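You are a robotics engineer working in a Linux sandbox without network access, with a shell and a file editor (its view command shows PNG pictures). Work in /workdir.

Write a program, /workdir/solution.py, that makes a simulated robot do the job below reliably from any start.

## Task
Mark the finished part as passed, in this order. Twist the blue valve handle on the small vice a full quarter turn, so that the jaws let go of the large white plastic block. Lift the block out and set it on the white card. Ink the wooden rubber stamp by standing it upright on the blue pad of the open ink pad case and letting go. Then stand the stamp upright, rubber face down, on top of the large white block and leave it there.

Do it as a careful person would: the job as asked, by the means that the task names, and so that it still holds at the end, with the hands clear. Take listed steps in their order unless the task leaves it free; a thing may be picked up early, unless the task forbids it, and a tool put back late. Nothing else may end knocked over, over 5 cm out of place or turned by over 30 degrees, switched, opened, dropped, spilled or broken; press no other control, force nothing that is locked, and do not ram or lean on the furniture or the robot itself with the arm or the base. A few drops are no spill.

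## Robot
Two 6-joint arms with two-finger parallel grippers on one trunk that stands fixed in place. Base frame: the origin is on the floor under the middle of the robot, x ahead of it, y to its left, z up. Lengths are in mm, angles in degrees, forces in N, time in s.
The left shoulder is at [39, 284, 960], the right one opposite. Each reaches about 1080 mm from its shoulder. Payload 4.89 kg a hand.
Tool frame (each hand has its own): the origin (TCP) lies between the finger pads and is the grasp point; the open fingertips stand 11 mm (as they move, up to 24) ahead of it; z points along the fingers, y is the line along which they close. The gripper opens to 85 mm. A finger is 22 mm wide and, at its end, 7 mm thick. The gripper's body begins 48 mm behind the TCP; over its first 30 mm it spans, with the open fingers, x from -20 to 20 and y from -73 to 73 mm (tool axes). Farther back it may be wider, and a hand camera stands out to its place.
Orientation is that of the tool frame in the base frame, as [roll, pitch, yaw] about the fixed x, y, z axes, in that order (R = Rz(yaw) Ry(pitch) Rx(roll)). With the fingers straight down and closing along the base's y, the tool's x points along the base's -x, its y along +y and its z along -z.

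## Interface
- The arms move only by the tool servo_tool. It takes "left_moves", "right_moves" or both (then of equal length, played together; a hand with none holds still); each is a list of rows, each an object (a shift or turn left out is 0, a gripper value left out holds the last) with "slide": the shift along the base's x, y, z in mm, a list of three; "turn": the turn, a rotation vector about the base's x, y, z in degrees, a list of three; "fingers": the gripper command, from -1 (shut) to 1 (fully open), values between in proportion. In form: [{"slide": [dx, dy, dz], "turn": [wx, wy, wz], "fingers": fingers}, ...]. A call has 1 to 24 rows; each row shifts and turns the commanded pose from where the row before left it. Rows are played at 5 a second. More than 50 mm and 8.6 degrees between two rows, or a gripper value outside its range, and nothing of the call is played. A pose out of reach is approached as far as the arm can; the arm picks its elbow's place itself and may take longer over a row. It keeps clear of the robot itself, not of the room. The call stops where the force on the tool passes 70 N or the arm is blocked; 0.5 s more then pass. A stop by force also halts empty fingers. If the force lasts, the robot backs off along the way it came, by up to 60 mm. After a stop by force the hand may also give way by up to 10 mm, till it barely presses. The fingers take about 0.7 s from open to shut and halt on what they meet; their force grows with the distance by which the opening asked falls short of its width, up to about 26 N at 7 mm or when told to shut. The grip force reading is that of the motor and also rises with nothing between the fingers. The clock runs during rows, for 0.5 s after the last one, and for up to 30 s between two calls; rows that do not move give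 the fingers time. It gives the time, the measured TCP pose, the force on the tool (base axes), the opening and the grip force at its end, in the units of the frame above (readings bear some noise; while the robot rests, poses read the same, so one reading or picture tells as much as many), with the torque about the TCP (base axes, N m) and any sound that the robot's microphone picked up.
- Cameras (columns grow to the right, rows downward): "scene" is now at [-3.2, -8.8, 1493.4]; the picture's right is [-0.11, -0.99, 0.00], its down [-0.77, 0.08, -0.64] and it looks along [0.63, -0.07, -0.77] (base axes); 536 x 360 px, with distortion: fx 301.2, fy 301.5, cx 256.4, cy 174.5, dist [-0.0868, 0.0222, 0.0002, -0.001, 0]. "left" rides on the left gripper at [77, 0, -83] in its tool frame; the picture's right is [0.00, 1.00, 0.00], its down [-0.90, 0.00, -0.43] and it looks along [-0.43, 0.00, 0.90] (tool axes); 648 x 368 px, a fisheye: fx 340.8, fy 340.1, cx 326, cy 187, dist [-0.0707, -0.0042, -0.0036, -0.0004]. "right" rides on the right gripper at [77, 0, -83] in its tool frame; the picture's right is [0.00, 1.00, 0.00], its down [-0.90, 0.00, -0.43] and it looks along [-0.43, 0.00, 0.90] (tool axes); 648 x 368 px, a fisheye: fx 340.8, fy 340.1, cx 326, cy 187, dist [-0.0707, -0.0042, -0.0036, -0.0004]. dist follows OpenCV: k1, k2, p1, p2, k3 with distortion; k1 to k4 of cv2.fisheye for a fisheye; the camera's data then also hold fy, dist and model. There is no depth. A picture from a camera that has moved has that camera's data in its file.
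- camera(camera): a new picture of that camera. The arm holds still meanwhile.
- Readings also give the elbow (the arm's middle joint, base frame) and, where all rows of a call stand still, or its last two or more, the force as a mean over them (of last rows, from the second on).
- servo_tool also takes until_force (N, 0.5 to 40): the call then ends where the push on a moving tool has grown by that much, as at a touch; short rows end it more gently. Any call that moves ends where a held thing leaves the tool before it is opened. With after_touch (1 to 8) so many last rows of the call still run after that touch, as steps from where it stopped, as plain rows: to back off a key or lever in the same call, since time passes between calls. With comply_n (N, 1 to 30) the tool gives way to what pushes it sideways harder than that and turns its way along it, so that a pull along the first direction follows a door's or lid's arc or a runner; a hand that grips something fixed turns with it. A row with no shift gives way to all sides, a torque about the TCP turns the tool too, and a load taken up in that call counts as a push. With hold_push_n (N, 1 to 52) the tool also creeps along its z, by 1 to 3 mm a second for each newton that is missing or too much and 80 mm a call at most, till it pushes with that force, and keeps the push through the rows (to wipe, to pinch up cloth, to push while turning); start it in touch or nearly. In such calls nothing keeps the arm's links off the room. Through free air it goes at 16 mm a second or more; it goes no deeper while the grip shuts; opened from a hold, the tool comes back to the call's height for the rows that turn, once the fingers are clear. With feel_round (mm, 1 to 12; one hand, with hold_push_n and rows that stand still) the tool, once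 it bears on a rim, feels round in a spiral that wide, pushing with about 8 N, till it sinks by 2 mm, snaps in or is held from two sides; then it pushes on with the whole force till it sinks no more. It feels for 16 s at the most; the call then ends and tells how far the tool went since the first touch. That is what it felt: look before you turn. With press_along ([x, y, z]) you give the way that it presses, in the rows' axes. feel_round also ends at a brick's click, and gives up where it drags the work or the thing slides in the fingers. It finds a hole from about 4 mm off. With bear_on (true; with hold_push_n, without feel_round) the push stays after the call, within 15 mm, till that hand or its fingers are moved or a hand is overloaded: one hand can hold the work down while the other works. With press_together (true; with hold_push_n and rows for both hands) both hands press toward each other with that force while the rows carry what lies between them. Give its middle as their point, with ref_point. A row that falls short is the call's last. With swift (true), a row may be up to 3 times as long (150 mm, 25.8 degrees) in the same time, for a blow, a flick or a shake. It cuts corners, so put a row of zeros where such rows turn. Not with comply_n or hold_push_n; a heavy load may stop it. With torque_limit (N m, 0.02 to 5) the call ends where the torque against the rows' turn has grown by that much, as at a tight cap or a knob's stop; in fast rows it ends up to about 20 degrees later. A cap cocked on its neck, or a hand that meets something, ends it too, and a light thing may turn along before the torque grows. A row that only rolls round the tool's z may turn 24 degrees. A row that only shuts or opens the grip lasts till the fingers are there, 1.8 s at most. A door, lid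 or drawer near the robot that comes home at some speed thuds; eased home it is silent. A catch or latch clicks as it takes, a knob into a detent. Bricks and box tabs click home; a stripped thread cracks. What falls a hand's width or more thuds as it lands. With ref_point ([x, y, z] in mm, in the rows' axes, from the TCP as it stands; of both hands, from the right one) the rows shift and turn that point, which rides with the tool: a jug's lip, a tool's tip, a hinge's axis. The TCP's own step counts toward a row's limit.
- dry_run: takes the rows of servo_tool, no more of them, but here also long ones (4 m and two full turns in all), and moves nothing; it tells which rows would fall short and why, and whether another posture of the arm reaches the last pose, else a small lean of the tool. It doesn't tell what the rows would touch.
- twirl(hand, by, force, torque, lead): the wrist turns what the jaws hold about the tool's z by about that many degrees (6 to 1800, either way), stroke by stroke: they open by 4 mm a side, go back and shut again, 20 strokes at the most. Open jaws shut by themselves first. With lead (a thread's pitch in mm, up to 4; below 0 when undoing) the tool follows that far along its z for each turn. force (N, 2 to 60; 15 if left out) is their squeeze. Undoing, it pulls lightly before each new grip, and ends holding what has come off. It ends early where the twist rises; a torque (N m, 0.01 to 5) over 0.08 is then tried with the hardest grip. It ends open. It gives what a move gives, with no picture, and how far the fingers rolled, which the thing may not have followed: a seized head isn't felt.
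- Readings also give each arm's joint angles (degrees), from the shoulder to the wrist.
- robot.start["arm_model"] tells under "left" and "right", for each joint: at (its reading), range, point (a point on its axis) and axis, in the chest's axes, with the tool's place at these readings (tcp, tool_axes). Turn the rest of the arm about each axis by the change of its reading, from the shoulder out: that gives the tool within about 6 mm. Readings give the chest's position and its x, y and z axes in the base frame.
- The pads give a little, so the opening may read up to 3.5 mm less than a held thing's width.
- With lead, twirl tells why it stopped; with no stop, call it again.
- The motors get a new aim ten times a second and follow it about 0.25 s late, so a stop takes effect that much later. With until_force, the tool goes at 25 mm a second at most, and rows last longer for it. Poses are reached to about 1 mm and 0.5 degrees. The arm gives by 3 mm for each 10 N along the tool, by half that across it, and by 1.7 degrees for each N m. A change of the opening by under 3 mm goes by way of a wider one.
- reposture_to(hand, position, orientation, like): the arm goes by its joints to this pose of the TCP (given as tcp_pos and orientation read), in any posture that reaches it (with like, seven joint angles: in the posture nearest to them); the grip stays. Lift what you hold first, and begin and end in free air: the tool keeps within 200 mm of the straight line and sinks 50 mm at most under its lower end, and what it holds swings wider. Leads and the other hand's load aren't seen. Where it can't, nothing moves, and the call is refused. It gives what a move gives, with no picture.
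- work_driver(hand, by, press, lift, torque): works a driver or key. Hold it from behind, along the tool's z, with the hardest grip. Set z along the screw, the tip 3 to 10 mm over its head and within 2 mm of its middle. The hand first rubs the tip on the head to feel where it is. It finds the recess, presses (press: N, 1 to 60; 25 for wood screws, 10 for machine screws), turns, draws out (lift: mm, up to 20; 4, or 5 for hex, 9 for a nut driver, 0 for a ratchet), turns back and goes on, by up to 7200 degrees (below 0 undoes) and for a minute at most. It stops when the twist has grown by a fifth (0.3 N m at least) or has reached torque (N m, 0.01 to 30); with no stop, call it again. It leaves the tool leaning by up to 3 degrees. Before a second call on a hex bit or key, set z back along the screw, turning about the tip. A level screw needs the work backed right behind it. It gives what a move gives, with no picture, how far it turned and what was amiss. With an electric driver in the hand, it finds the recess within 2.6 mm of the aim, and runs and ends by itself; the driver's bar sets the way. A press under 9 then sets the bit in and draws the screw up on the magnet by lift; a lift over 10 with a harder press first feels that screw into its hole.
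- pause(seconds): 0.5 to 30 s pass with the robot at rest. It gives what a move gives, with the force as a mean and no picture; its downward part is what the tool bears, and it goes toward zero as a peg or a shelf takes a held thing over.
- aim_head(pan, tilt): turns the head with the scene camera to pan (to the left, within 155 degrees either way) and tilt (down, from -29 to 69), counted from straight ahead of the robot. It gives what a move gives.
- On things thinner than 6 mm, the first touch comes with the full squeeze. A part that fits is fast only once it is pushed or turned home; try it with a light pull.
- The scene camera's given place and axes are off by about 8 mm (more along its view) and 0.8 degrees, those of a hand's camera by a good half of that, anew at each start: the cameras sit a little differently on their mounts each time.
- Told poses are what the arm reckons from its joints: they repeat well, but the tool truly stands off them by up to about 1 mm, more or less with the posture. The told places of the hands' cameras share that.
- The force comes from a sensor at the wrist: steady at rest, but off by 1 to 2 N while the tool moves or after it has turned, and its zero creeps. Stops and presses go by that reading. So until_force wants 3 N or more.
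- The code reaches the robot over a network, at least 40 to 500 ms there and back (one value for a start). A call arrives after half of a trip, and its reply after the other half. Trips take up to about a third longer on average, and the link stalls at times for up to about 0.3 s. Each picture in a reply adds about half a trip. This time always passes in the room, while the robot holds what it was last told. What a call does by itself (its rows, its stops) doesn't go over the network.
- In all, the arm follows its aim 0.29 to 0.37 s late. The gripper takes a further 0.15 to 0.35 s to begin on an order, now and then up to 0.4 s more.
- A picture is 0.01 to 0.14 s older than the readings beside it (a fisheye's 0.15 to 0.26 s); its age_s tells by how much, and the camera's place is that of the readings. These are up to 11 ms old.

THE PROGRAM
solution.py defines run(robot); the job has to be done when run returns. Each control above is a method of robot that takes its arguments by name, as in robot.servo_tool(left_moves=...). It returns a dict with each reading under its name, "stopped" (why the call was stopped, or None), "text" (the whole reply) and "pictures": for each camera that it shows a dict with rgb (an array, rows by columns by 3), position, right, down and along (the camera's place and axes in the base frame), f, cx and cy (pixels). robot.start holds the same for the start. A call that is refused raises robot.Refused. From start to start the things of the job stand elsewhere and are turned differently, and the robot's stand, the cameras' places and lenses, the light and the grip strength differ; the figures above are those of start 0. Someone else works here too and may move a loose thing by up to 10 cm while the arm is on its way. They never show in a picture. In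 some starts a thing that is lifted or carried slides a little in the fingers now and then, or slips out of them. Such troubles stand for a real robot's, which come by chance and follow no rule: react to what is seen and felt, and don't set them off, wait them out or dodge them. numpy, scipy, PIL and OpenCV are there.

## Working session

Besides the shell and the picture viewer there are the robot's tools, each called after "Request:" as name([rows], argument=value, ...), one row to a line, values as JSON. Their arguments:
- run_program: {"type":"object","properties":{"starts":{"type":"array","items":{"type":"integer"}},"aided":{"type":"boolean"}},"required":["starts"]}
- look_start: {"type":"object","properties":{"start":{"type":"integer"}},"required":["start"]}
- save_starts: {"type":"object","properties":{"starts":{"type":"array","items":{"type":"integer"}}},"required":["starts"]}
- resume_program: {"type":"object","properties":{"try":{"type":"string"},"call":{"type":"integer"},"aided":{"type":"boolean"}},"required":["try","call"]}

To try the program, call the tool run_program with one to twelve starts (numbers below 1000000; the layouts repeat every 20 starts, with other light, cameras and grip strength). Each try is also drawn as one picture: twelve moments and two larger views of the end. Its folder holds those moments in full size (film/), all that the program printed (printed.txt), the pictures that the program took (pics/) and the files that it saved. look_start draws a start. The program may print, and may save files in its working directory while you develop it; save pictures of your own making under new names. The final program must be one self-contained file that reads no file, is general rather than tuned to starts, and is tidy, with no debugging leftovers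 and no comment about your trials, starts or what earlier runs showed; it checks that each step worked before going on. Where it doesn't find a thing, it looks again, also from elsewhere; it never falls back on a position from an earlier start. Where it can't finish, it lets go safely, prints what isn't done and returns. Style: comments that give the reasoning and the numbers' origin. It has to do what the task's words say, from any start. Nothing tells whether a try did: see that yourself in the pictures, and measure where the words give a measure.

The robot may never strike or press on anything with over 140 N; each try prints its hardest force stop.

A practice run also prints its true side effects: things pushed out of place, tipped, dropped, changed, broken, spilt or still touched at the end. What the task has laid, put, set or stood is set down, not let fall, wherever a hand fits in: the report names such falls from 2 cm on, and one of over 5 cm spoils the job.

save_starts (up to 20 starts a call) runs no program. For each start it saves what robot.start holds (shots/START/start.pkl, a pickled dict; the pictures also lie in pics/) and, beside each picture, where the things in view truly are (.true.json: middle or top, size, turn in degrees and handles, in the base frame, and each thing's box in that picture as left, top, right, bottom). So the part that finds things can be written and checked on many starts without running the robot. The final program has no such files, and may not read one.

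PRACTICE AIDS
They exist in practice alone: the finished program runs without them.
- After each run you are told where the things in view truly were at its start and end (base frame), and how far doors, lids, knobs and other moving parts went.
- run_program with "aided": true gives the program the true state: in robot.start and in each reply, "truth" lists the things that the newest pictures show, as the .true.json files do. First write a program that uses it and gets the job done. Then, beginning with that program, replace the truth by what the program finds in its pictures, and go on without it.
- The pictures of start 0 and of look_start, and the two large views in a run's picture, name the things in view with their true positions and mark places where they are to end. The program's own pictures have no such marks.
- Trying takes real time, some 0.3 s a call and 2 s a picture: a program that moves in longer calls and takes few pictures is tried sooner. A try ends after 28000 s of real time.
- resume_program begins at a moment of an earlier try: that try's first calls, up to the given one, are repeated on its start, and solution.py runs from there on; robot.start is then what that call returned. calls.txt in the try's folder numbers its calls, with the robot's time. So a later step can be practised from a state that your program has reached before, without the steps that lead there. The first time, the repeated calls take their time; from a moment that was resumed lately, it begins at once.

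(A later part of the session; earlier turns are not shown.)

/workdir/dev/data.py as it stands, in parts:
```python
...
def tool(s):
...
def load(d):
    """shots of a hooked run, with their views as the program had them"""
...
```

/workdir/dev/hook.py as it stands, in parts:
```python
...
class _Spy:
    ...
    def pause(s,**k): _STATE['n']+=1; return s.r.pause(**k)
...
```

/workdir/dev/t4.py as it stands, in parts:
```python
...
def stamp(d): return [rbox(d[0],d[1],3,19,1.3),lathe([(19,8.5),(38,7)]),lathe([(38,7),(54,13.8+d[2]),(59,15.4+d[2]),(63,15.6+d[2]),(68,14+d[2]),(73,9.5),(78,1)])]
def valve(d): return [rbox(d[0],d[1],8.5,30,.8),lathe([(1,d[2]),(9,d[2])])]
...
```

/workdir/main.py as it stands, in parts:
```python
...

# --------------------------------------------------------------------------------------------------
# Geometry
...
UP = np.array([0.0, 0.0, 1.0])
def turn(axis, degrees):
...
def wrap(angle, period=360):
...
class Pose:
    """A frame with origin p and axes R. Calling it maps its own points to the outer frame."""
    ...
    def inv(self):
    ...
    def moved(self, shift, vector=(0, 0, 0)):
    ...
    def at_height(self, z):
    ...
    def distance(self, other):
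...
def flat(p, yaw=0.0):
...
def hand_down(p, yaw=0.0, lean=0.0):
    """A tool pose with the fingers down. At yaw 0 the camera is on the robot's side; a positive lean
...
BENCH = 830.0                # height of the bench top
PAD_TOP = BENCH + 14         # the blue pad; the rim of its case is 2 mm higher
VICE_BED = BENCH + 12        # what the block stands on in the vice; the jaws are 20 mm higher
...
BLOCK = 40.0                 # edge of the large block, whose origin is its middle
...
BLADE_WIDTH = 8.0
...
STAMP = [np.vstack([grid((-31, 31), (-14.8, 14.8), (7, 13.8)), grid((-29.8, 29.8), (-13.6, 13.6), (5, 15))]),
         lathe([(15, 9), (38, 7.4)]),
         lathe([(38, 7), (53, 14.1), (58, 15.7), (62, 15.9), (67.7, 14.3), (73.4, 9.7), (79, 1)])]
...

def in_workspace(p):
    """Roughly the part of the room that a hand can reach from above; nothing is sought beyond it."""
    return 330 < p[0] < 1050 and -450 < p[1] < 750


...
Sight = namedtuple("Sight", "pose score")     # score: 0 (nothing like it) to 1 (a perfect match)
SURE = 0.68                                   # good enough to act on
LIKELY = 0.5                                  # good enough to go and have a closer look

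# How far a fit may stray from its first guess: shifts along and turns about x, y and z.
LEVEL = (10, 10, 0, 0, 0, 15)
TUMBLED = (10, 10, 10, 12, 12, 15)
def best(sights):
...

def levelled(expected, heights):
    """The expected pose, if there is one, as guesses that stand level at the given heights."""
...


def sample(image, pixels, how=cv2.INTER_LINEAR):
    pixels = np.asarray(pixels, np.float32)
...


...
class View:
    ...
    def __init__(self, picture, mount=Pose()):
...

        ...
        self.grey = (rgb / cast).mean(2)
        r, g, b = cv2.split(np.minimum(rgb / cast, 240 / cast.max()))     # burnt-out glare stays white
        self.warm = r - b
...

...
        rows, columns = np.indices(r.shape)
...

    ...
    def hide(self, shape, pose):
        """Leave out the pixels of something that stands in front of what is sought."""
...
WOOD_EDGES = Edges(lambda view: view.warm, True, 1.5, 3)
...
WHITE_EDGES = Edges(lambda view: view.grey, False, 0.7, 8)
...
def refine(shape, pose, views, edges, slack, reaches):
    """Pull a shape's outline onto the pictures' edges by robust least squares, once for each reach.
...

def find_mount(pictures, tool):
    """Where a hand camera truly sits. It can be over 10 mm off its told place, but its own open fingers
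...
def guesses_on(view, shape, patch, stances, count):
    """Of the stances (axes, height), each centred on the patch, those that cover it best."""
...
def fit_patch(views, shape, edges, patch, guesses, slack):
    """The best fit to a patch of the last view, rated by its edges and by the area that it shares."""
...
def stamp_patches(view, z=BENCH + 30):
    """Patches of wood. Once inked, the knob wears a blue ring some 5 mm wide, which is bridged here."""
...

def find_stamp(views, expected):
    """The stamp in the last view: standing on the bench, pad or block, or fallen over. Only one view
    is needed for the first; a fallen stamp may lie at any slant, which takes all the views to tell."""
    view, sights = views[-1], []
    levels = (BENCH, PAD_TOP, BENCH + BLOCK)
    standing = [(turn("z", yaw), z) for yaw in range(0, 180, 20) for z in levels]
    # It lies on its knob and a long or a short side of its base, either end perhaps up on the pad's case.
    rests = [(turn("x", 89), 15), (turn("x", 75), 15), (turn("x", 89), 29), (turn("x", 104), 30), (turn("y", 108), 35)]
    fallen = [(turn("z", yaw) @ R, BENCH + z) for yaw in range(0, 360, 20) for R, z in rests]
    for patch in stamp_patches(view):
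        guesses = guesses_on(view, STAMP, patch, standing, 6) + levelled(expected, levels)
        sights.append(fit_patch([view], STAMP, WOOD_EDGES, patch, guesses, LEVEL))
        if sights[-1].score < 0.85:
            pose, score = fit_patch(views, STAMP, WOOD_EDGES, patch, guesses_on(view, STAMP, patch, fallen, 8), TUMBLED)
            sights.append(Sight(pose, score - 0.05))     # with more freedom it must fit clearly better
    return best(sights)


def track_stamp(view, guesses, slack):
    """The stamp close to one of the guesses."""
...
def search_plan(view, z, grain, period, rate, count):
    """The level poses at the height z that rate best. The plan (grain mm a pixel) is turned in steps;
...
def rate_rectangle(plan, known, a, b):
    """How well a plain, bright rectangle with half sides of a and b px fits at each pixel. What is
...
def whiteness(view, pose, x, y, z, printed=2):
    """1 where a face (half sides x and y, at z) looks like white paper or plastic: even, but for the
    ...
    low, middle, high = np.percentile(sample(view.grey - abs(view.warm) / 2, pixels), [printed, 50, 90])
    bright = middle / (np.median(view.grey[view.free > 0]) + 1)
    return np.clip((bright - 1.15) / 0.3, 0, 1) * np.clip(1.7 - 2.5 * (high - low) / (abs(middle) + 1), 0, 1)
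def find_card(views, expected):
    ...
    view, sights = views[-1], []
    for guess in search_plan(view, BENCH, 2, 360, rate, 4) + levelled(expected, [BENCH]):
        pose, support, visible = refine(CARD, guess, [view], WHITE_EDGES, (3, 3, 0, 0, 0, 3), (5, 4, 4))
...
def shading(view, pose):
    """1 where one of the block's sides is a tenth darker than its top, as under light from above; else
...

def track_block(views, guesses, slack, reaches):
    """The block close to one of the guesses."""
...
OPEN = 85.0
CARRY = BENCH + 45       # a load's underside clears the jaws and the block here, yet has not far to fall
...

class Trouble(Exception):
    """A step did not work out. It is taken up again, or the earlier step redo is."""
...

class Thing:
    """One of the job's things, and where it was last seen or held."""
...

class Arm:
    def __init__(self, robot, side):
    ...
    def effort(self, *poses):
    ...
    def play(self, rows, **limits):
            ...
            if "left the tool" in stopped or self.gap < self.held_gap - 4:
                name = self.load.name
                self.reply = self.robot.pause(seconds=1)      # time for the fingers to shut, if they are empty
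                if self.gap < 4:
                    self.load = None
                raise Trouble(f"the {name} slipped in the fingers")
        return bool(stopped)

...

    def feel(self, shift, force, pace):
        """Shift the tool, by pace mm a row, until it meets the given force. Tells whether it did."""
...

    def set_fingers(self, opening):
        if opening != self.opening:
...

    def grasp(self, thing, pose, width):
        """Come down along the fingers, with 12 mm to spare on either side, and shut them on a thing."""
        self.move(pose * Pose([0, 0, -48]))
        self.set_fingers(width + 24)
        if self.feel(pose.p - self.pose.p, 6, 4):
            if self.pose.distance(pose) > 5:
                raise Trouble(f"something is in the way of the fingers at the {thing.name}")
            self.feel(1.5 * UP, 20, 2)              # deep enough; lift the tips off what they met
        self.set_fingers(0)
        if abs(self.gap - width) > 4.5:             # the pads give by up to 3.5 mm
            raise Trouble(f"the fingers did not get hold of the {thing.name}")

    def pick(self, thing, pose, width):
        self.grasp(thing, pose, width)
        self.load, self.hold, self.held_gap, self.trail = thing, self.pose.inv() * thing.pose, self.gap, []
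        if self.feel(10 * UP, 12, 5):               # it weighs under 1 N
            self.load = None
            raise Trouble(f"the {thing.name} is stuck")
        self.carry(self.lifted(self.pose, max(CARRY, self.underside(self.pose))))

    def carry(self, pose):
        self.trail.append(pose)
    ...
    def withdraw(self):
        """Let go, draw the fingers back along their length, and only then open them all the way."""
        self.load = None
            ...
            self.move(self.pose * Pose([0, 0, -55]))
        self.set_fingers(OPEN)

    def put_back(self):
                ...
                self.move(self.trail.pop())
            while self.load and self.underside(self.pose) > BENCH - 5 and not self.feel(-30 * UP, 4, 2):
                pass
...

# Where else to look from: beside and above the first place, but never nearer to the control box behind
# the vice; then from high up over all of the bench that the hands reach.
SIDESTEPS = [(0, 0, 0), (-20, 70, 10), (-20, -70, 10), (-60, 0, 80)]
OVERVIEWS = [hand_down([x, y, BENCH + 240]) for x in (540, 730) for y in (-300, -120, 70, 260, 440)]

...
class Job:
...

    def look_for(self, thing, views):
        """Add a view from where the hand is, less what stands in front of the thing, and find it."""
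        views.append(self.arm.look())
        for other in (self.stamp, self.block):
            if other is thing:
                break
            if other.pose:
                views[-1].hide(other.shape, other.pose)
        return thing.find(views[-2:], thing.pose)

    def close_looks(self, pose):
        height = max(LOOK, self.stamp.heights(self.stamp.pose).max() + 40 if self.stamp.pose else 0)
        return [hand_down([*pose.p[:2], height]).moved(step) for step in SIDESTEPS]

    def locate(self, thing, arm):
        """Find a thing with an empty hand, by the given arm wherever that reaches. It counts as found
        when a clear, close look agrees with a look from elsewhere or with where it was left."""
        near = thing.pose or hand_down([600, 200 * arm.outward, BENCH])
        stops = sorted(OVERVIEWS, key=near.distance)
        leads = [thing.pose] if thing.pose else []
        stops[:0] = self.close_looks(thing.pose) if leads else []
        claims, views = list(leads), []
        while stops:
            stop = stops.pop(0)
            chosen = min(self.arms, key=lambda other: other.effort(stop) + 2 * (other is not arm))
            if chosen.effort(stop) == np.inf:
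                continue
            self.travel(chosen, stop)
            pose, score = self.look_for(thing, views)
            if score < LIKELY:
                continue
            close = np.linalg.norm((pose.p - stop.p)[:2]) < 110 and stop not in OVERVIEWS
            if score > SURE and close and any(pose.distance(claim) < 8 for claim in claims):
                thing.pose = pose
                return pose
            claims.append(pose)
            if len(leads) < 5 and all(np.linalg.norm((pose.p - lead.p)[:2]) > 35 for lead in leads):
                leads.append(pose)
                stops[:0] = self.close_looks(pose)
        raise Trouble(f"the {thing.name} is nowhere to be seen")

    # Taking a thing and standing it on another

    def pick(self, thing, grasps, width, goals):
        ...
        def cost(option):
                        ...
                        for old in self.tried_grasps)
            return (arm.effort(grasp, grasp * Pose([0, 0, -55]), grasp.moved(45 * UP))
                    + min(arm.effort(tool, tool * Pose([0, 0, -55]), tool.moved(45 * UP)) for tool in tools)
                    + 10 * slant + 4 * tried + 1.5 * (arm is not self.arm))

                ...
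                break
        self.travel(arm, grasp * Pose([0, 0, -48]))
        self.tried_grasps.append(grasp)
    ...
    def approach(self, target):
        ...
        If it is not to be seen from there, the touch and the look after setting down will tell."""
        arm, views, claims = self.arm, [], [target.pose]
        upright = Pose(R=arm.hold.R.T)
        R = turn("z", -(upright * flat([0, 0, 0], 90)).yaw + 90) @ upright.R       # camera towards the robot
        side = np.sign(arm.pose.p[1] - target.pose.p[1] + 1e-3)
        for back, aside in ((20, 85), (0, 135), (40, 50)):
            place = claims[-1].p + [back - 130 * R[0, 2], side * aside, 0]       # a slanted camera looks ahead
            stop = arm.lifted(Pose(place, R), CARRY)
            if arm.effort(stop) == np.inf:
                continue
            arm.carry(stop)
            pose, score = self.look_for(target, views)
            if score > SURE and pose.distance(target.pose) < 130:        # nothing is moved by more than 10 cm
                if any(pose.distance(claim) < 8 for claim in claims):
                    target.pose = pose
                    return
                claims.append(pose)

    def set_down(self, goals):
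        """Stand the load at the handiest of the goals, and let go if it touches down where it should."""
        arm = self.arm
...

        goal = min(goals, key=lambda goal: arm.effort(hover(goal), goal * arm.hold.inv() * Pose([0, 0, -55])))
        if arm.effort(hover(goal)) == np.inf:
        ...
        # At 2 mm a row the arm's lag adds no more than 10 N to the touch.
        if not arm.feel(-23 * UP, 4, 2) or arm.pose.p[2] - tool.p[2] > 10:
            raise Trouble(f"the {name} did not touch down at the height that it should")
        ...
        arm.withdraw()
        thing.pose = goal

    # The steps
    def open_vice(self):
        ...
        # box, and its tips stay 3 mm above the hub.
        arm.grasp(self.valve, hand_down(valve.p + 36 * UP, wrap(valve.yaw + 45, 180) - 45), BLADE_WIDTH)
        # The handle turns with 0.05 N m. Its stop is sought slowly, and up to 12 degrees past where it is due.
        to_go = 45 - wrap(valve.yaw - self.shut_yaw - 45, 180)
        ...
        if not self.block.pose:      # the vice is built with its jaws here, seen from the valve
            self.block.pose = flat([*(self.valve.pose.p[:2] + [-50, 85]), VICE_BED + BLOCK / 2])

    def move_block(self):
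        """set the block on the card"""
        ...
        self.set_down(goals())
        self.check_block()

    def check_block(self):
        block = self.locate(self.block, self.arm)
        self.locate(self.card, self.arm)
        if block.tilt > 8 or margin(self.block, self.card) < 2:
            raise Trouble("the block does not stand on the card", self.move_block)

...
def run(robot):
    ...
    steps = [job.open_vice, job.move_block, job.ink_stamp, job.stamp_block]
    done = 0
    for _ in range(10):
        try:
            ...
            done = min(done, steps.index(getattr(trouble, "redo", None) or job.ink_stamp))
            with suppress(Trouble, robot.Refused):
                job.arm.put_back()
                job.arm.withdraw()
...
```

View /workdir/dev/m.png

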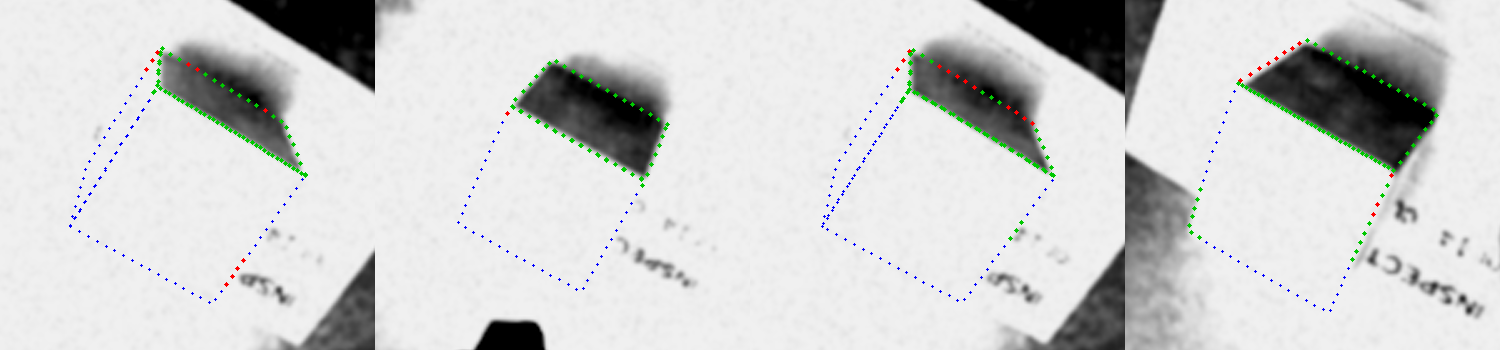

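```bash
cd /workdir && python - <<'E'
s=open('main.py').read()
def rep(a,b,new):
    global s
    i=s.index(a); j=s.index(b,i) if b else len(s)
    s=s[:i]+new+s[j:]
def sub(a,b):
    global s
    assert a in s, a
    s=s.replace(a,b)
rep('        r, g, b = cv2.split(np.minimum','\n        # The pixels that show','''        ceiling = 252 / cast.max()      # cut off alike in all colours, burnt-out glare stays white
        r, g, b = cv2.split(np.minimum(rgb / cast, ceiling))
        self.warm = r - b
        # Red and blue differ by 0.2 to 0.4 of their sum on the wood and on the blue things (less in a
        # glare), and hardly at all on steel. On the wood green lies about halfway between them, unlike
        # on brass or red keys, unless red is burnt out.
        vivid = abs(r - b) > np.minimum(0.14 * (r + b + 20), 30)
        self.blue = vivid & (b > r) & (g - r < 0.55 * (b - r))
        self.wood = vivid & (r > b) & (abs(g - b - 0.45 * (r - b)) < 0.17 * (r - b) + 1)
        self.wood |= (r > ceiling - 8) & (r - b > 22) & (g - b > 0.3 * (r - b))
''')
sub("bright = middle / (np.median(view.grey[view.free > 0]) + 1)","bright = middle / np.clip(np.median(view.grey[view.free > 0]), 1, 155)")
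rep('def levelled','def sample','')
rep('def in_workspace','\n\n# ----','''def in_workspace(p):
    """Roughly the part of the room that a hand can reach from above; nothing is sought beyond it."""
    return p[0] > 360 and -420 < p[1] < 720 and np.hypot(p[0] - 60, abs(p[1]) - 420) < 1000
''')
sub('''def find_mount(''','''def settle(track, views, expected, standing, fallen):
    """Decide how a loose thing stands; track(views, guesses, slack) fits it. If it is not where it was
    left, it may have come to rest at any height and slant, which takes two views to tell."""
    if expected:
        sight = track(views[-1:], [expected], LEVEL)
        level = track(views[-1:], standing, LEVEL)
        if sight.score > max(SURE, level.score - 0.08) and sight.pose.distance(expected) < SAME:
            return sight
    level = track(views, standing, LEVEL)
    if level.pose is None or level.score > 0.88:
        return level
    pose, score = track(views, [level.pose] * (len(views) - 1) + fallen(), TUMBLED)
    # With more freedom it must fit clearly better. The newest view has the last word on the place.
    return track(views[-1:], [pose if score > level.score + 0.07 else level.pose], LEVEL)


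def find_mount(''')
sub('''LIKELY = 0.5                                  # good enough to go and have a closer look
''','''LIKELY = 0.5                                  # good enough to go and have a closer look
SAME = 8.0                                    # two sights this close agree; one is good to 1 to 4 mm
''')
rep('def find_stamp(views, expected)','def track_stamp','''def find_stamp(views, expected):
    """The stamp, standing on the bench, pad or block, or fallen over."""
    standing = [(turn("z", yaw), z) for yaw in range(0, 180, 20) for z in (BENCH, PAD_TOP, BENCH + BLOCK)]
    # It lies on its knob and a long or a short side of its base, either end perhaps up on the pad's case.
    rests = [("x", 89, 15), ("x", 75, 15), ("x", 89, 29), ("x", 104, 30), ("y", 108, 35)]
    fallen = [(turn("z", yaw) @ turn(axis, tilt), BENCH + z) for yaw in range(0, 360, 20) for axis, tilt, z in rests]

    def find_on(patch):
        return settle(lambda some, guesses, slack: fit_patch(some, STAMP, WOOD_EDGES, patch, guesses, slack),
                      views, expected, guesses_on(views[-1], STAMP, patch, standing, 6),
                      lambda: guesses_on(views[-1], STAMP, patch, fallen, 8))

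    return best(map(find_on, stamp_patches(views[-1])))


''')
rep('def track_block','# ------','''def track_block(views, guesses, slack):
    """The block close to one of the guesses."""
    sights = []
    for guess in guesses:
        reaches = (5, 4, 4) if slack == LEVEL else (12, 9, 6, 4, 4)
        pose, support, visible = refine(block_faces, guess, views, WHITE_EDGES, slack, reaches)
        looks = whiteness(views[-1], pose, 17, 17, BLOCK / 2) * shading(views[-1], pose)
        sights.append(Sight(pose, support * min(1, visible + 0.45) * looks))
    return best(sights)


def find_block(views, expected):
    """The block, by its top face: on the bench, in the vice or, after a fall, askew on something."""
    def rate(plan, known):
        return rate_rectangle(plan, known, 13, 13)

    def guesses(view, floors):
        return [top.moved(-BLOCK / 2 * UP) for z in floors for top in search_plan(view, z + BLOCK, 1.5, 90, rate, 6)]

    standing = guesses(views[-1], (BENCH, VICE_BED)) + [expected] * bool(expected)
    return settle(track_block, views, expected, standing,
                  lambda: standing + [guess for view in views for guess in guesses(view, (BENCH + 8, VICE_BED + 12))])


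''')
sub("+ levelled(expected, [BENCH])","+ [expected] * bool(expected)")
rep('class Thing:','class Arm:','''class Slip(Trouble):
    """The load left the fingers."""


class Thing:
    """One of the job's things, and where it was last seen or held."""

    def __init__(self, name, shape, find):
        self.name, self.shape, self.find = name, shape, find
        self.pose = None
        self.lost = True         # not seen yet, or fallen since; the pose is then a mere hint

    def heights(self, pose):
        return pose(np.vstack(self.shape))[:, 2]


''')
sub('''                name = self.load.name
                self.reply = self.robot.pause(seconds=1)      # time for the fingers to shut, if they are empty
                if self.gap < 4:
                    self.load = None
                raise Trouble(f"the {name} slipped in the fingers")
''','''                slip = Slip(f"the {self.load.name} slipped")
                self.reply = self.robot.pause(seconds=1)      # time for the fingers to shut, if they are empty
                if self.gap < 4:
                    self.load = None
                raise slip
''')
rep('    def feel(self','    def set_fingers','''    def feel(self, rise, force, pace):
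        """Go straight up or down, by pace mm a row, until the tool meets the force. Tells whether it did."""
        count = min(24, int(abs(rise) / pace) + 1)
        return self.play([{"slide": [0, 0, rise / count]}] * count, until_force=force)

''')
rep('    def grasp(self','    def carry','''    def grasp(self, thing, pose, width):
        """Come down from above, with 12 mm to spare on either side, and shut the fingers on a thing."""
        self.set_fingers(width + 24)
        if self.feel(pose.p[2] - self.pose.p[2], 6, 4):
            if self.pose.distance(pose) > 5:
                raise Trouble(f"something is in the way of the fingers at the {thing.name}")
            self.feel(1.5, 20, 2)                   # deep enough; lift the tips off what they met
        self.set_fingers(0)
        if abs(self.gap - width) > 4.5:             # the pads give by up to 3.5 mm
            raise Trouble(f"the fingers did not get hold of the {thing.name}")

    def pick(self, thing, pose, width):
        thing.lost = True
        self.grasp(thing, pose, width)
        self.load, self.hold, self.held_gap, self.trail = thing, self.pose.inv() * thing.pose, self.gap, []
        if self.feel(10, 12, 5):                    # it weighs about 1 N
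            self.load = None
            raise Trouble(f"the {thing.name} is stuck")
        self.carry(self.lifted(self.pose, max(CARRY, self.underside(self.pose))))

''')
rep('        """Let go, draw the fingers','        self.set_fingers(OPEN)','''        """Let go, lift the fingers clear, and only then open them all the way."""
        self.load = None
        if self.opening == 0 and self.gap > 3:
            self.set_fingers(min(OPEN, self.gap + 24))
        if self.pose.p[2] < LOOK - 10:
            self.move(above(self.pose))
''')
sub("not self.feel(-30 * UP, 4, 2)","not self.feel(-30, 4, 2)")
sub('''class Trouble(Exception):''','''def above(pose):
    """The tool pose from which the fingers come down on a thing, and to which they go back."""
    return pose.at_height(max(pose.p[2] + 50, BENCH + 105))


class Trouble(Exception):''')
rep('# Where else to look from','OVERVIEWS =','''# Where else to look from: far enough aside to get a thing out of a glare, which can be 200 mm wide, but
# never nearer to the control box behind the vice; then from high up over all of the bench in reach.
SIDESTEPS = [(0, 0, 0), (-10, 110, 0), (-10, -110, 0), (-70, 0, 0), (-60, 70, 70), (-60, -70, 70)]
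''')
rep('    def look_for(self','    # Taking a thing','''    def look_for(self, thing, views):
        """Add a view from where the hand is, less what stands in front of the thing, and find it."""
        views.append(self.arm.look())
        for other in (self.stamp, self.block):
            if other is thing:
                break
            if other is self.arm.load or not other.lost:
                views[-1].hide(other.shape, other.pose)
        return thing.find(views[-2:], None if thing.lost else thing.pose)

    def close_looks(self, pose):
        height = max(LOOK, self.stamp.heights(self.stamp.pose).max() + 35 if self.stamp.pose else 0)
        return [hand_down([*pose.p[:2], height]).moved(step) for step in SIDESTEPS]

    def locate(self, thing, arm):
        """Find a thing with an empty hand, by the given arm wherever that reaches. It counts as found when
        a close look agrees with where it was left or with a look from elsewhere; if unclear, with two."""
        def backing(pose):
            return sum(sight.score for sight in sights if sight.pose.distance(pose) < SAME)

        sights = [] if thing.lost else [Sight(thing.pose, SURE)]
        overviews = sorted(OVERVIEWS, key=(thing.pose or Pose([600, 200 * arm.outward, BENCH])).distance)
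        visited, views = [], []
        for _ in range(30):
            # Well-backed leads are looked at from all sides, then the hint; a weak lead gets one look.
            leads = sorted((sight.pose for sight in sights), key=backing, reverse=True)
            strong = [lead for lead in leads if backing(lead) >= SURE] + [thing.pose] * bool(thing.pose)
            stops = [stop for lead in strong for stop in self.close_looks(lead)]
            stops += [self.close_looks(lead)[0] for lead in leads[:3]] + overviews
            choices = [(chosen, stop) for stop in stops if all(stop.distance(old) > 45 for old in visited)
                       for chosen in (arm, *self.arms) if chosen.effort(stop) < np.inf]
            if not choices:
                break
            arm, stop = choices[0]
            self.travel(arm, stop)
            visited.append(stop)
            pose, score = self.look_for(thing, views)
            close = score > LIKELY and np.linalg.norm((pose.p - stop.p)[:2]) < 130 and stop not in OVERVIEWS
            if not close:
                views.pop()      # of no use as the first of a pair
            if score > LIKELY:
                sights.append(Sight(pose, score))
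                if close and backing(pose) > 2 * SURE:
                    thing.pose, thing.lost = pose, False
                    return pose
        raise Trouble(f"the {thing.name} is nowhere to be seen")

''')
sub('''            return (arm.effort(grasp, grasp * Pose([0, 0, -55]), grasp.moved(45 * UP))
                    + min(arm.effort(tool, tool * Pose([0, 0, -55]), tool.moved(45 * UP)) for tool in tools)
''','''            return (arm.effort(grasp, above(grasp)) + min(arm.effort(tool, above(tool)) for tool in tools)
''')
sub("self.travel(arm, grasp * Pose([0, 0, -48]))","self.travel(arm, above(grasp))")
rep('        arm, views, claims = self.arm','    def set_down','''        arm, views, claims = self.arm, [], [target.pose]
        R = arm.hold.R.T                                                  # the load upright,
        R = turn("z", np.degrees(np.arctan2(R[0, 1], R[1, 1]))) @ R       # the camera towards the robot
        if R[2, 2] > -0.8:
            return               # so slanted a hand has its camera looking along the bench
        side = np.sign(arm.pose.p[1] - target.pose.p[1] + 1e-3)
        for back, aside in ((20, 95), (0, 150), (40, 60)):
            stop = arm.lifted(Pose(claims[-1].p + [back, side * aside, 0], R), CARRY)
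            if arm.effort(stop) == np.inf:
                continue
            arm.carry(stop)
            pose, score = self.look_for(target, views)
            if score > LIKELY and pose.distance(target.pose) < 130:      # nothing is moved by more than 10 cm
                if score > SURE and any(pose.distance(claim) < SAME for claim in claims):
                    target.pose = pose
                    return
                claims.append(pose)

''')
sub("goal * arm.hold.inv() * Pose([0, 0, -55])","above(goal * arm.hold.inv())")
sub("arm.feel(-23 * UP, 4, 2)","arm.feel(-26, 4, 2)")
sub("        thing.pose = goal\n","        thing.pose, thing.lost = goal, False\n")
sub('''        arm.grasp(self.valve, hand_down(valve.p + 36 * UP, wrap(valve.yaw + 45, 180) - 45), BLADE_WIDTH)
''','''        grasp = hand_down(valve.p + 36 * UP, wrap(valve.yaw + 45, 180) - 45)
        self.travel(arm, above(grasp))
        arm.grasp(self.valve, grasp, BLADE_WIDTH)
''')
sub('''VICE_BED + BLOCK / 2])
''','''VICE_BED + BLOCK / 2])
            self.block.lost = False
''')
sub('''        self.check_block()
        self.stand_stamp(self.block, lambda: quarter_turns(self.block.pose.moved(BLOCK / 2 * UP)))
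''','''        self.check_block()
        if self.stamp.lost:
            self.locate(self.stamp, self.arm)
        if self.stamp.pose.tilt > 35:      # the wide pad is the place to stand it up again
            raise Trouble("the stamp has fallen over", self.ink_stamp)
        self.stand_stamp(self.block, lambda: quarter_turns(flat([*self.block.pose.p[:2], BENCH + BLOCK], self.block.pose.yaw)))
''')
rep('    done = 0\n','    with suppress(Trouble, robot.Refused):\n        job.travel','''    done, patience = 0, 24
    while done < len(steps) and patience > 0:
        try:
            steps[done]()
            done += 1
        except (Trouble, robot.Refused) as trouble:
            print(f"Trouble: {trouble}.")
            patience -= 1 if isinstance(trouble, Slip) else 2      # a slip comes by chance, the rest may stay
            done = steps.index(getattr(trouble, "redo", None) or steps[done])
            with suppress(Trouble, robot.Refused):
                job.arm.put_back()
                job.arm.withdraw()
''')
open('main.py','w').write(s)
E
cat > dev/reach.py <<'E'
import pickle,types,json,glob
from data import *
st=pickle.load(open('shots/0/start.pkl','rb')); r=types.SimpleNamespace(start=st); arms=[Arm(r,h) for h in('left','right')]
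rng=np.random.default_rng(0); res=[]
for i in range(20):
    T={}
    for f in glob.glob(f'/workdir/shots/{i}/**/*.true.json',recursive=True):
        d=json.load(open(f))
        for t in (d if isinstance(d,list) else d.get('things',d)): T[t['name']+('_top' if 'top' in t else '')]=t
    g=lambda n:np.array(T[n].get('centre',T[n].get('top')))
    goals=quarter_turns(flat(g('ink pad_top'),T['ink pad_top']['yaw']),180); bad=0
    for k in range(40):
        a=g('rubber stamp') if k%2 else g('inspection card'); p=a+(g('ink pad_top')-a)*rng.random()+rng.normal(0,25,3)
        R=turn('z',rng.uniform(0,360))@turn('x',89); P=Pose([*p[:2],845],R)
        ok=any(arm.effort(G,above(G))+min(arm.effort(t,above(t)) for t in [go*P.inv()*G for go in goals])<np.inf for arm in arms for G in stamp_grasps(P))
        bad+=not ok
    res.append(bad)
print(res,sum(res)/800)
E
python dev/reach.py; python dev/pic.py 007_29:93,95,161,185,187,191,193,177,157
```

```text
[1, 0, 0, 0, 0, 1, 1, 0, 4, 2, 0, 0, 1, 0, 0, 0, 0, 0, 0, 0] 0.0125
```

```bash
cd /workdir && ls -la . dev && wc -l main.py && sed -n 1,330p main.py
```

```text
.:
total 140
drwxr-xr-x  7 agent agent  4096 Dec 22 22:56 .
drwxr-xr-x 22 root  root   4096 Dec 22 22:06 ..
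drwxr-xr-x  2 agent agent  4096 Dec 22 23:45 dev
-rw-r--r--  1 agent agent 53520 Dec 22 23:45 main.py
drwxr-xr-x  2 agent agent  4096 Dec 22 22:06 pics
drwxr-xr-x 35 agent agent  4096 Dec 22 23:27 runs
drwxr-xr-x 22 agent agent  4096 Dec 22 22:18 shots
-rw-r--r--  1 agent agent 54666 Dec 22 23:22 solution.py
drwxr-xr-x  3 agent agent  4096 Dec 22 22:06 start0

dev:
total 20676
drwxr-xr-x 2 agent agent    4096 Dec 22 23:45 .
drwxr-xr-x 7 agent agent    4096 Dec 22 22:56 ..
-rw-r--r-- 1 agent agent    4723 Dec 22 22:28 aided1.py
-rwxr-xr-x 1 agent agent      83 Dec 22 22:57 build.sh
-rw-r--r-- 1 agent agent   17479 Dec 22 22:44 core.py
-rw-r--r-- 1 agent agent    2287 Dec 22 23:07 data.py
-rw-r--r-- 1 agent agent     511 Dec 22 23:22 dips.py
-rw-r--r-- 1 agent agent    1477 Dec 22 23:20 ev.py
-rw-r--r-- 1 agent agent    1515 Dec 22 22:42 fcal.py
-rw-r--r-- 1 agent agent    2892 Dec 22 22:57 hook.py
-rw-r--r-- 1 agent agent    2030 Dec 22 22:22 lib.py
-rw-r--r-- 1 agent agent 1871115 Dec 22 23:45 m.png
-rw-r--r-- 1 agent agent 1875584 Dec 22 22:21 m2.png
-rw-r--r-- 1 agent agent     681 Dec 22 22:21 mont.py
-rw-r--r-- 1 agent agent    1065 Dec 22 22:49 o1
-rw-r--r-- 1 agent agent     534 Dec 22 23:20 o_block.txt
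-rw-r--r-- 1 agent agent     691 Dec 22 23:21 o_card.txt
-rw-r--r-- 1 agent agent      92 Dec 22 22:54 o_pad.txt
-rw-r--r-- 1 agent agent       0 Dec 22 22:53 o_stamp.txt
-rw-r--r-- 1 agent agent       0 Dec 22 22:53 o_valve.txt
-rw-r--r-- 1 agent agent    1072 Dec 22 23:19 pic.py
-rw-r--r-- 1 agent agent    1039 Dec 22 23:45 reach.py
-rw-r--r-- 1 agent agent 2880451 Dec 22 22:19 right_0.png
-rw-r--r-- 1 agent agent 2669374 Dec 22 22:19 right_8.png
-rw-r--r-- 1 agent agent 3381056 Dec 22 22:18 scene_0.png
-rw-r--r-- 1 agent agent 3497241 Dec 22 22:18 scene_12.png
-rw-r--r-- 1 agent agent 1191973 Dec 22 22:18 scene_18.png
-rw-r--r-- 1 agent agent 3623472 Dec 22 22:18 scene_6.png
-rw-r--r-- 1 agent agent     381 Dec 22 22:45 show.py
-rw-r--r-- 1 agent agent     899 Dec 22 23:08 sum.py
-rw-r--r-- 1 agent agent    1592 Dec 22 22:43 t1.py
-rw-r--r-- 1 agent agent     721 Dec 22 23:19 t10.py
-rw-r--r-- 1 agent agent    1332 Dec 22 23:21 t11.py
-rw-r--r-- 1 agent agent    1361 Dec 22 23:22 t12.py
-rw-r--r-- 1 agent agent    1632 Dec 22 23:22 t13.py
-rw-r--r-- 1 agent agent     999 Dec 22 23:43 t14.py
-rw-r--r-- 1 agent agent     447 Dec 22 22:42 t2.py
-rw-r--r-- 1 agent agent    1151 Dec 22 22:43 t3.py
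-rw-r--r-- 1 agent agent    2327 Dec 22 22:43 t4.py
-rw-r--r-- 1 agent agent    1657 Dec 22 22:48 t5.py
-rw-r--r-- 1 agent agent     733 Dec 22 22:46 t6.py
-rw-r--r-- 1 agent agent     784 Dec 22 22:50 t7.py
-rw-r--r-- 1 agent agent     767 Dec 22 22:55 t8.py
-rw-r--r-- 1 agent agent     390 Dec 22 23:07 t9.py
-rw-r--r-- 1 agent agent    2347 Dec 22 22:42 truecal.pkl
-rw-r--r-- 1 agent agent    1725 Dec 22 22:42 truecal.py
1063 main.py
"""Mark the finished part as passed: open the vice, block onto the card, ink the stamp, stamp the block.

Things are found by fitting their known shapes to the hand cameras' pictures, after each camera has
been calibrated on its own fingers. Every step ends with a look at its result. A step that went wrong
(a thing was moved, missed or slipped out) is taken up again from what is then seen.

Lengths are in mm, angles in degrees, forces in N; places are in the base frame unless said otherwise.
"""
from collections import namedtuple
from contextlib import suppress

import cv2
import numpy as np
from scipy.spatial.transform import Rotation

# --------------------------------------------------------------------------------------------------
# Geometry
# --------------------------------------------------------------------------------------------------

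UP = np.array([0.0, 0.0, 1.0])


def turn(axis, degrees):
    return Rotation.from_euler(axis, degrees, degrees=True).as_matrix()


def spin(vector):
    return Rotation.from_rotvec(vector, degrees=True).as_matrix()


def spin_between(before, after):
    return Rotation.from_matrix(after @ before.T).as_rotvec(degrees=True)


def unit(v):
    return v / (np.linalg.norm(v, axis=-1, keepdims=True) + 1e-12)


def wrap(angle, period=360):
    return (angle + period / 2) % period - period / 2


class Pose:
    """A frame with origin p and axes R. Calling it maps its own points to the outer frame."""

    def __init__(self, p=(0, 0, 0), R=np.eye(3)):
        self.p, self.R = np.array(p, float), np.array(R, float)

    def __call__(self, points):
        return np.asarray(points, float) @ self.R.T + self.p

    def __mul__(self, inner):
        return Pose(self(inner.p), self.R @ inner.R)

    def inv(self):
        return Pose(-self.p @ self.R, self.R.T)

    def moved(self, shift, vector=(0, 0, 0)):
        return Pose(self.p + shift, spin(vector) @ self.R)

    def at_height(self, z):
        return Pose([*self.p[:2], z], self.R)

    def distance(self, other):
        return np.linalg.norm(self.p - other.p)

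    @property
    def yaw(self):
        return np.degrees(np.arctan2(self.R[1, 0], self.R[0, 0]))

    @property
    def tilt(self):
        return np.degrees(np.arccos(np.clip(self.R[2, 2], -1, 1)))


def flat(p, yaw=0.0):
    return Pose(p, turn("z", yaw))


def hand_down(p, yaw=0.0, lean=0.0):
    """A tool pose with the fingers down. At yaw 0 the camera is on the robot's side; a positive lean
    points the fingers away from the camera's side, which lowers the camera."""
    return Pose(p, turn("z", yaw) @ turn("y", 180 - lean))


def grid(x, y, z):
    """All combinations of the given coordinates; with two of each, the corners of a box."""
    return np.stack(np.meshgrid(x, y, z, indexing="ij"), -1).reshape(-1, 3).astype(float)


def lathe(profile):
    """Points on a body turned about z, from (height, radius) pairs."""
    a = np.radians(np.arange(0, 360, 15))
    return np.vstack([np.c_[r * np.cos(a), r * np.sin(a), np.full(len(a), z)] for z, r in profile])


# --------------------------------------------------------------------------------------------------
# The cell's things, as measured. A shape is a list of convex parts, each given by its points.
# --------------------------------------------------------------------------------------------------

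BENCH = 830.0                # height of the bench top
PAD_TOP = BENCH + 14         # the blue pad; the rim of its case is 2 mm higher
VICE_BED = BENCH + 12        # what the block stands on in the vice; the jaws are 20 mm higher
VALVE_FOOT = BENCH + 36      # top of the valve's black body
BLOCK = 40.0                 # edge of the large block, whose origin is its middle

# Valve handle: a blade along x on a round hub, origin at the foot of its axis.
VALVE = [grid((-15.2, 15.2), (-3.6, 3.6), (9, 30)), lathe([(1, 11.7), (9, 11.7)])]
BLADE_WIDTH = 8.0
PAD = [grid((-50, 50), (-31, 31), (0,))]
CARD_HALF = np.array([63.5, 38.0])
CARD = [grid((-1, 1), (-1, 1), (0,)) * [*CARD_HALF, 0]]
# Stamp: wooden base, neck and pear-shaped knob, origin in the middle of the rubber face.
STAMP = [np.vstack([grid((-31, 31), (-14.8, 14.8), (7, 13.8)), grid((-29.8, 29.8), (-13.6, 13.6), (5, 15))]),
         lathe([(15, 9), (38, 7.4)]),
         lathe([(38, 7), (53, 14.1), (58, 15.7), (62, 15.9), (67.7, 14.3), (73.4, 9.7), (79, 1)])]
RUBBER = grid((-29, 29), (-14, 14), (0, 5))      # its dark underside, which is no part of the wood's outline
KNOB = np.array([0.0, 0.0, 62.0])    # middle of the knob's widest part
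KNOB_WIDTH = 31.0

# The dark inner faces of the fully open fingers in the tool frame, as the hand camera sees them.
FINGER_FACES = [np.array([[x, y, z] for x, z in
                          ((-10.4, -28.3), (13.1, -28.3), (13.1, 4), (8.5, 10.2), (-8, 10.2), (-10.4, 8))])
                for y in (-42.6, 42.6)]


def cube(half=BLOCK / 2):
    return [grid((-half, half), (-half, half), (-half, half))]


def block_faces(pose, view):
    """The faces of the block that the camera sees. White on white, it shows by the edges between them."""
    corners = cube(BLOCK / 2 - 0.4)[0]      # its edges are slightly rounded
    eye = pose.inv()(view.eye.p)
    return [corners[corners[:, i] * eye[i] > 0] for i in range(3)
            if abs(eye[i]) - BLOCK / 2 > 0.08 * np.linalg.norm(eye)]


def fingertip(gap):
    """How far the tips stand ahead of the TCP: they swing on 57 mm links, from 24 (shut) to 11 (open)."""
    return 24 - 57 + np.sqrt(57 ** 2 - (gap / 2 - 6) ** 2)


def finger_parts(gap):
    """The fingers and their linkages, which hide part of the hand camera's picture."""
    tip, parts = fingertip(gap), []
    for side in ([1, -1, 1], [1, 1, 1]):
        parts.append(grid((-12, 12), (gap / 2, gap / 2 + 15), (tip - 45, tip)) * side)
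        parts.append(np.vstack([grid((-20, 20), (gap / 2, gap / 2 + 34), (tip - 39,)),
                                grid((-20, 20), (0, 73), (-60,))]) * side)
    return parts


def in_workspace(p):
    """Roughly the part of the room that a hand can reach from above; nothing is sought beyond it."""
    return p[0] > 360 and -420 < p[1] < 720 and np.hypot(p[0] - 60, abs(p[1]) - 420) < 1000


# --------------------------------------------------------------------------------------------------
# Pictures, and fitting shapes to them
# --------------------------------------------------------------------------------------------------

Sight = namedtuple("Sight", "pose score")     # score: 0 (nothing like it) to 1 (a perfect match)
SURE = 0.68                                   # good enough to act on
LIKELY = 0.5                                  # good enough to go and have a closer look
SAME = 8.0                                    # two sights this close agree; one is good to 1 to 4 mm

# How far a fit may stray from its first guess: shifts along and turns about x, y and z.
LEVEL = (10, 10, 0, 0, 0, 15)
TUMBLED = (10, 10, 10, 12, 12, 15)


def best(sights):
    return max(sights, key=lambda sight: sight.score, default=Sight(None, 0.0))


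def sample(image, pixels, how=cv2.INTER_LINEAR):
    pixels = np.asarray(pixels, np.float32)
    return cv2.remap(image, pixels.reshape(len(pixels), -1, 2), None, how).reshape(pixels.shape[:-1])


def disc(size):
    return cv2.getStructuringElement(cv2.MORPH_ELLIPSE, (int(size) | 1,) * 2)


class View:
    """A hand camera's picture. The mount is where the camera truly is, seen from its told place."""

    def __init__(self, picture, mount=Pose()):
        axes = np.array([picture[key] for key in ("right", "down", "along")]).T
        self.told = Pose(picture["position"], Rotation.from_matrix(axes).as_matrix())
        self.eye = self.told * mount
        self.f = picture["f"]
        self.K = np.array([[self.f, 0, picture["cx"]], [0, picture["fy"], picture["cy"]], [0, 0, 1]])
        self.dist = np.array(picture["dist"], float)

        # Most of any picture is grey steel and floor, so its median hue is the camera's colour cast.
        rgb = cv2.GaussianBlur(np.asarray(picture["rgb"], np.float32), (0, 0), 0.8)
        tones = rgb[::4, ::4].reshape(-1, 3)
        tones = np.vstack([tones[(tones.min(1) > 40) & (tones.max(1) < 235)], np.ones((1, 3), np.float32)])
        cast = np.median(tones / tones.mean(1, keepdims=True), axis=0)
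        self.grey = (rgb / cast).mean(2)
        ceiling = 252 / cast.max()      # cut off alike in all colours, burnt-out glare stays white
        r, g, b = cv2.split(np.minimum(rgb / cast, ceiling))
        self.warm = r - b
        # Red and blue differ by 0.2 to 0.4 of their sum on the wood and on the blue things (less in a
        # glare), and hardly at all on steel. On the wood green lies about halfway between them, unlike
        # on brass or red keys, unless red is burnt out.
        vivid = abs(r - b) > np.minimum(0.14 * (r + b + 20), 30)
        self.blue = vivid & (b > r) & (g - r < 0.55 * (b - r))
        self.wood = vivid & (r > b) & (abs(g - b - 0.45 * (r - b)) < 0.17 * (r - b) + 1)
        self.wood |= (r > ceiling - 8) & (r - b > 22) & (g - b > 0.3 * (r - b))

        # The pixels that show the room: not the border, nor the black beyond the fisheye's circle.
        rows, columns = np.indices(r.shape)
        lit = np.hypot(columns - picture["cx"], rows - picture["cy"]) < 0.98 * self.f
        self.free = np.pad(lit[3:-3, 3:-3], 3).astype(np.uint8)

    def project(self, points):
        x, y, z = self.eye.inv()(points).T
        r = np.hypot(x, y) + 1e-9
        angle = np.minimum(np.arctan2(r, z), 1.5)
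        gain = angle * np.polyval([*self.dist[::-1], 1], angle ** 2) / r
        return np.stack([x * gain, y * gain], -1) * self.K.diagonal()[:2] + self.K[:2, 2]

    def on_level(self, pixels, z):
        """Where the rays through these pixels meet the height z."""
        slopes = cv2.fisheye.undistortPoints(np.array(pixels, float).reshape(-1, 1, 2), self.K, self.dist)[:, 0]
        rays = np.c_[slopes, np.ones(len(slopes))] @ self.eye.R.T
        return self.eye.p + rays * (z - self.eye.p[2]) / np.minimum(rays[:, 2:], -1e-3)

    def pixels_per_mm(self, z):
        return self.f / (self.eye.p[2] - z)

    def shows(self, pixels):
        return sample(self.free, pixels, cv2.INTER_NEAREST) > 0

    def cover(self, shape, pose):
        """The pixels that a shape would fill."""
        mask = np.zeros_like(self.free)
        for part in shape:
            points = outline([part], pose, self)[0]
            if len(points) > 2:
                cv2.fillPoly(mask, [np.round(self.project(points) * 8).astype(np.int32)], 1, shift=3)
        return mask

    def hide(self, shape, pose):
        """Leave out the pixels of something that stands in front of what is sought."""
        self.free = self.free & ~cv2.dilate(self.cover(shape, pose), disc(9))


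def outline(shape, pose, view, inner=False):
    """Points, about 4 px apart, and their tangents along the shape's outline as the camera sees it.
    With inner, the edges between its parts are kept too."""
    parts = [pose(part) for part in shape]
    ahead = unit(np.vstack(parts).mean(0) - view.eye.p)
    across = unit(np.cross(view.eye.R[:, 1], ahead))
    axes = np.array([across, np.cross(ahead, across), ahead]).T

    def drawn(points):       # in a pinhole picture aimed at the shape, where convex parts stay convex
        q = (points - view.eye.p) @ axes
        return q[:, :2] / np.maximum(q[:, 2:], 1.0) * view.f

    hulls = [part[cv2.convexHull(drawn(part).astype(np.float32), returnPoints=False)[:, 0]] for part in parts]
    hulls = [np.vstack([hull, hull[:1]]) for hull in hulls]
    points, tangents = [], []
    for hull in hulls:
        length = np.r_[0, np.cumsum(np.linalg.norm(np.diff(drawn(hull), axis=0), axis=1))]
        marks = np.arange(2, length[-1], max(4, length[-1] / 500))
        p = np.stack([np.interp(marks, length, coordinate) for coordinate in hull.T], -1)
        keep = np.ones(len(p), bool)
        for other in hulls:
            if other is not hull and not inner:
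                sides = unit(np.diff(drawn(other), axis=0))
                off = drawn(p)[:, None] - drawn(other)[:-1]
                keep &= (sides[:, 0] * off[..., 1] - sides[:, 1] * off[..., 0]).min(1) < -2
        points.append(p[keep])
        tangents.append(unit(np.diff(hull, axis=0))[np.searchsorted(length, marks) - 1][keep])
    return np.vstack(points), np.vstack(tangents)


# How a thing's edges show: the image to look in; whether the thing is the brighter side there; the
# least slope (levels a px) that counts as an edge; and over how many px along it the grain is averaged.
Edges = namedtuple("Edges", "image signed floor smooth")
WOOD_EDGES = Edges(lambda view: view.warm, True, 1.5, 3)
BLUE_EDGES = Edges(lambda view: -view.warm, True, 1.5, 3)
WHITE_EDGES = Edges(lambda view: view.grey, False, 0.7, 8)
FINGER_EDGES = Edges(lambda view: -40 * np.log(view.grey + 30), True, 0.8, 3)


def find_edges(view, edges, points, tangents, reach):
    """Search reach px to either side of each outline point for the picture's edge. Gives the points'
    pixels, their outward normals, the edge's offset along these, a weight (0 where there is no edge),
    and whether an edge could be seen there at all: not behind something, nor within burnt-out glare."""
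    pixels = view.project(points)
    along = unit(view.project(points + 0.1 * tangents) - pixels)
    outward = along[:, ::-1] * [1, -1]
    steps = np.arange(-reach - 4, reach + 5)
    patch = (pixels[:, None, None] + outward[:, None, None] * steps[:, None, None]
             + along[:, None, None] * np.arange(-edges.smooth, edges.smooth + 1)[:, None])
    profile = sample(edges.image(view), patch).mean(2)
    slope = (profile[:, :-2] - profile[:, 2:]) / 2
    slope = slope if edges.signed else abs(slope)
    before, here, after = slope[:, 2:-4], slope[:, 3:-3], slope[:, 4:-2]
    # An edge stands out from the slope 3 px beside it; the soft rim of a shadow or a glare does not.
    sharp = here - np.maximum(np.minimum(slope[:, :-6], slope[:, 6:]), 0)
    # Strength levels off, so that a faint edge close by can win against a harsh one farther off.
    strength = np.where((here > before) & (here >= after) & (sharp > edges.floor),
                        sharp / (abs(sharp) + 4 * edges.floor), 0)
    pick = (strength * np.exp(-0.3 * (steps[4:-4] / reach) ** 2)).argmax(1)
    before, here, after, strength = (a[np.arange(len(pick)), pick] for a in (before, here, after, strength))
    offset = pick - reach + np.clip((after - before) / (2 * (2 * here - before - after) + 1e-6), -0.5, 0.5)
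    visible = view.shows(pixels) & (sample(view.grey, patch[:, reach:reach + 9]).mean(2).min(1) < 247)
    return pixels, outward, offset, strength * visible, visible


def refine(shape, pose, views, edges, slack, reaches):
    """Pull a shape's outline onto the pictures' edges by robust least squares, once for each reach.
    Gives the pose, the share of the visible outline that lies on an edge, and the share that is visible."""
    slack, strayed = np.array(slack, float), np.zeros(6)
    for reach in reaches:
        rows, offsets, weights, visible = [], [], [], []
        for view in views:
            parts = shape(pose, view) if callable(shape) else shape
            points, tangents = outline(parts, pose, view, inner=callable(shape))
            if len(points):
                pixels, outward, offset, weight, seen = find_edges(view, edges, points, tangents, reach)
                motions = [*np.eye(3), *(np.radians(np.cross(axis, points - pose.p)) for axis in np.eye(3))]
                rows.append(np.stack([((view.project(points + 0.1 * motion) - pixels) * outward).sum(1) / 0.1
                                      for motion in motions], -1))
```

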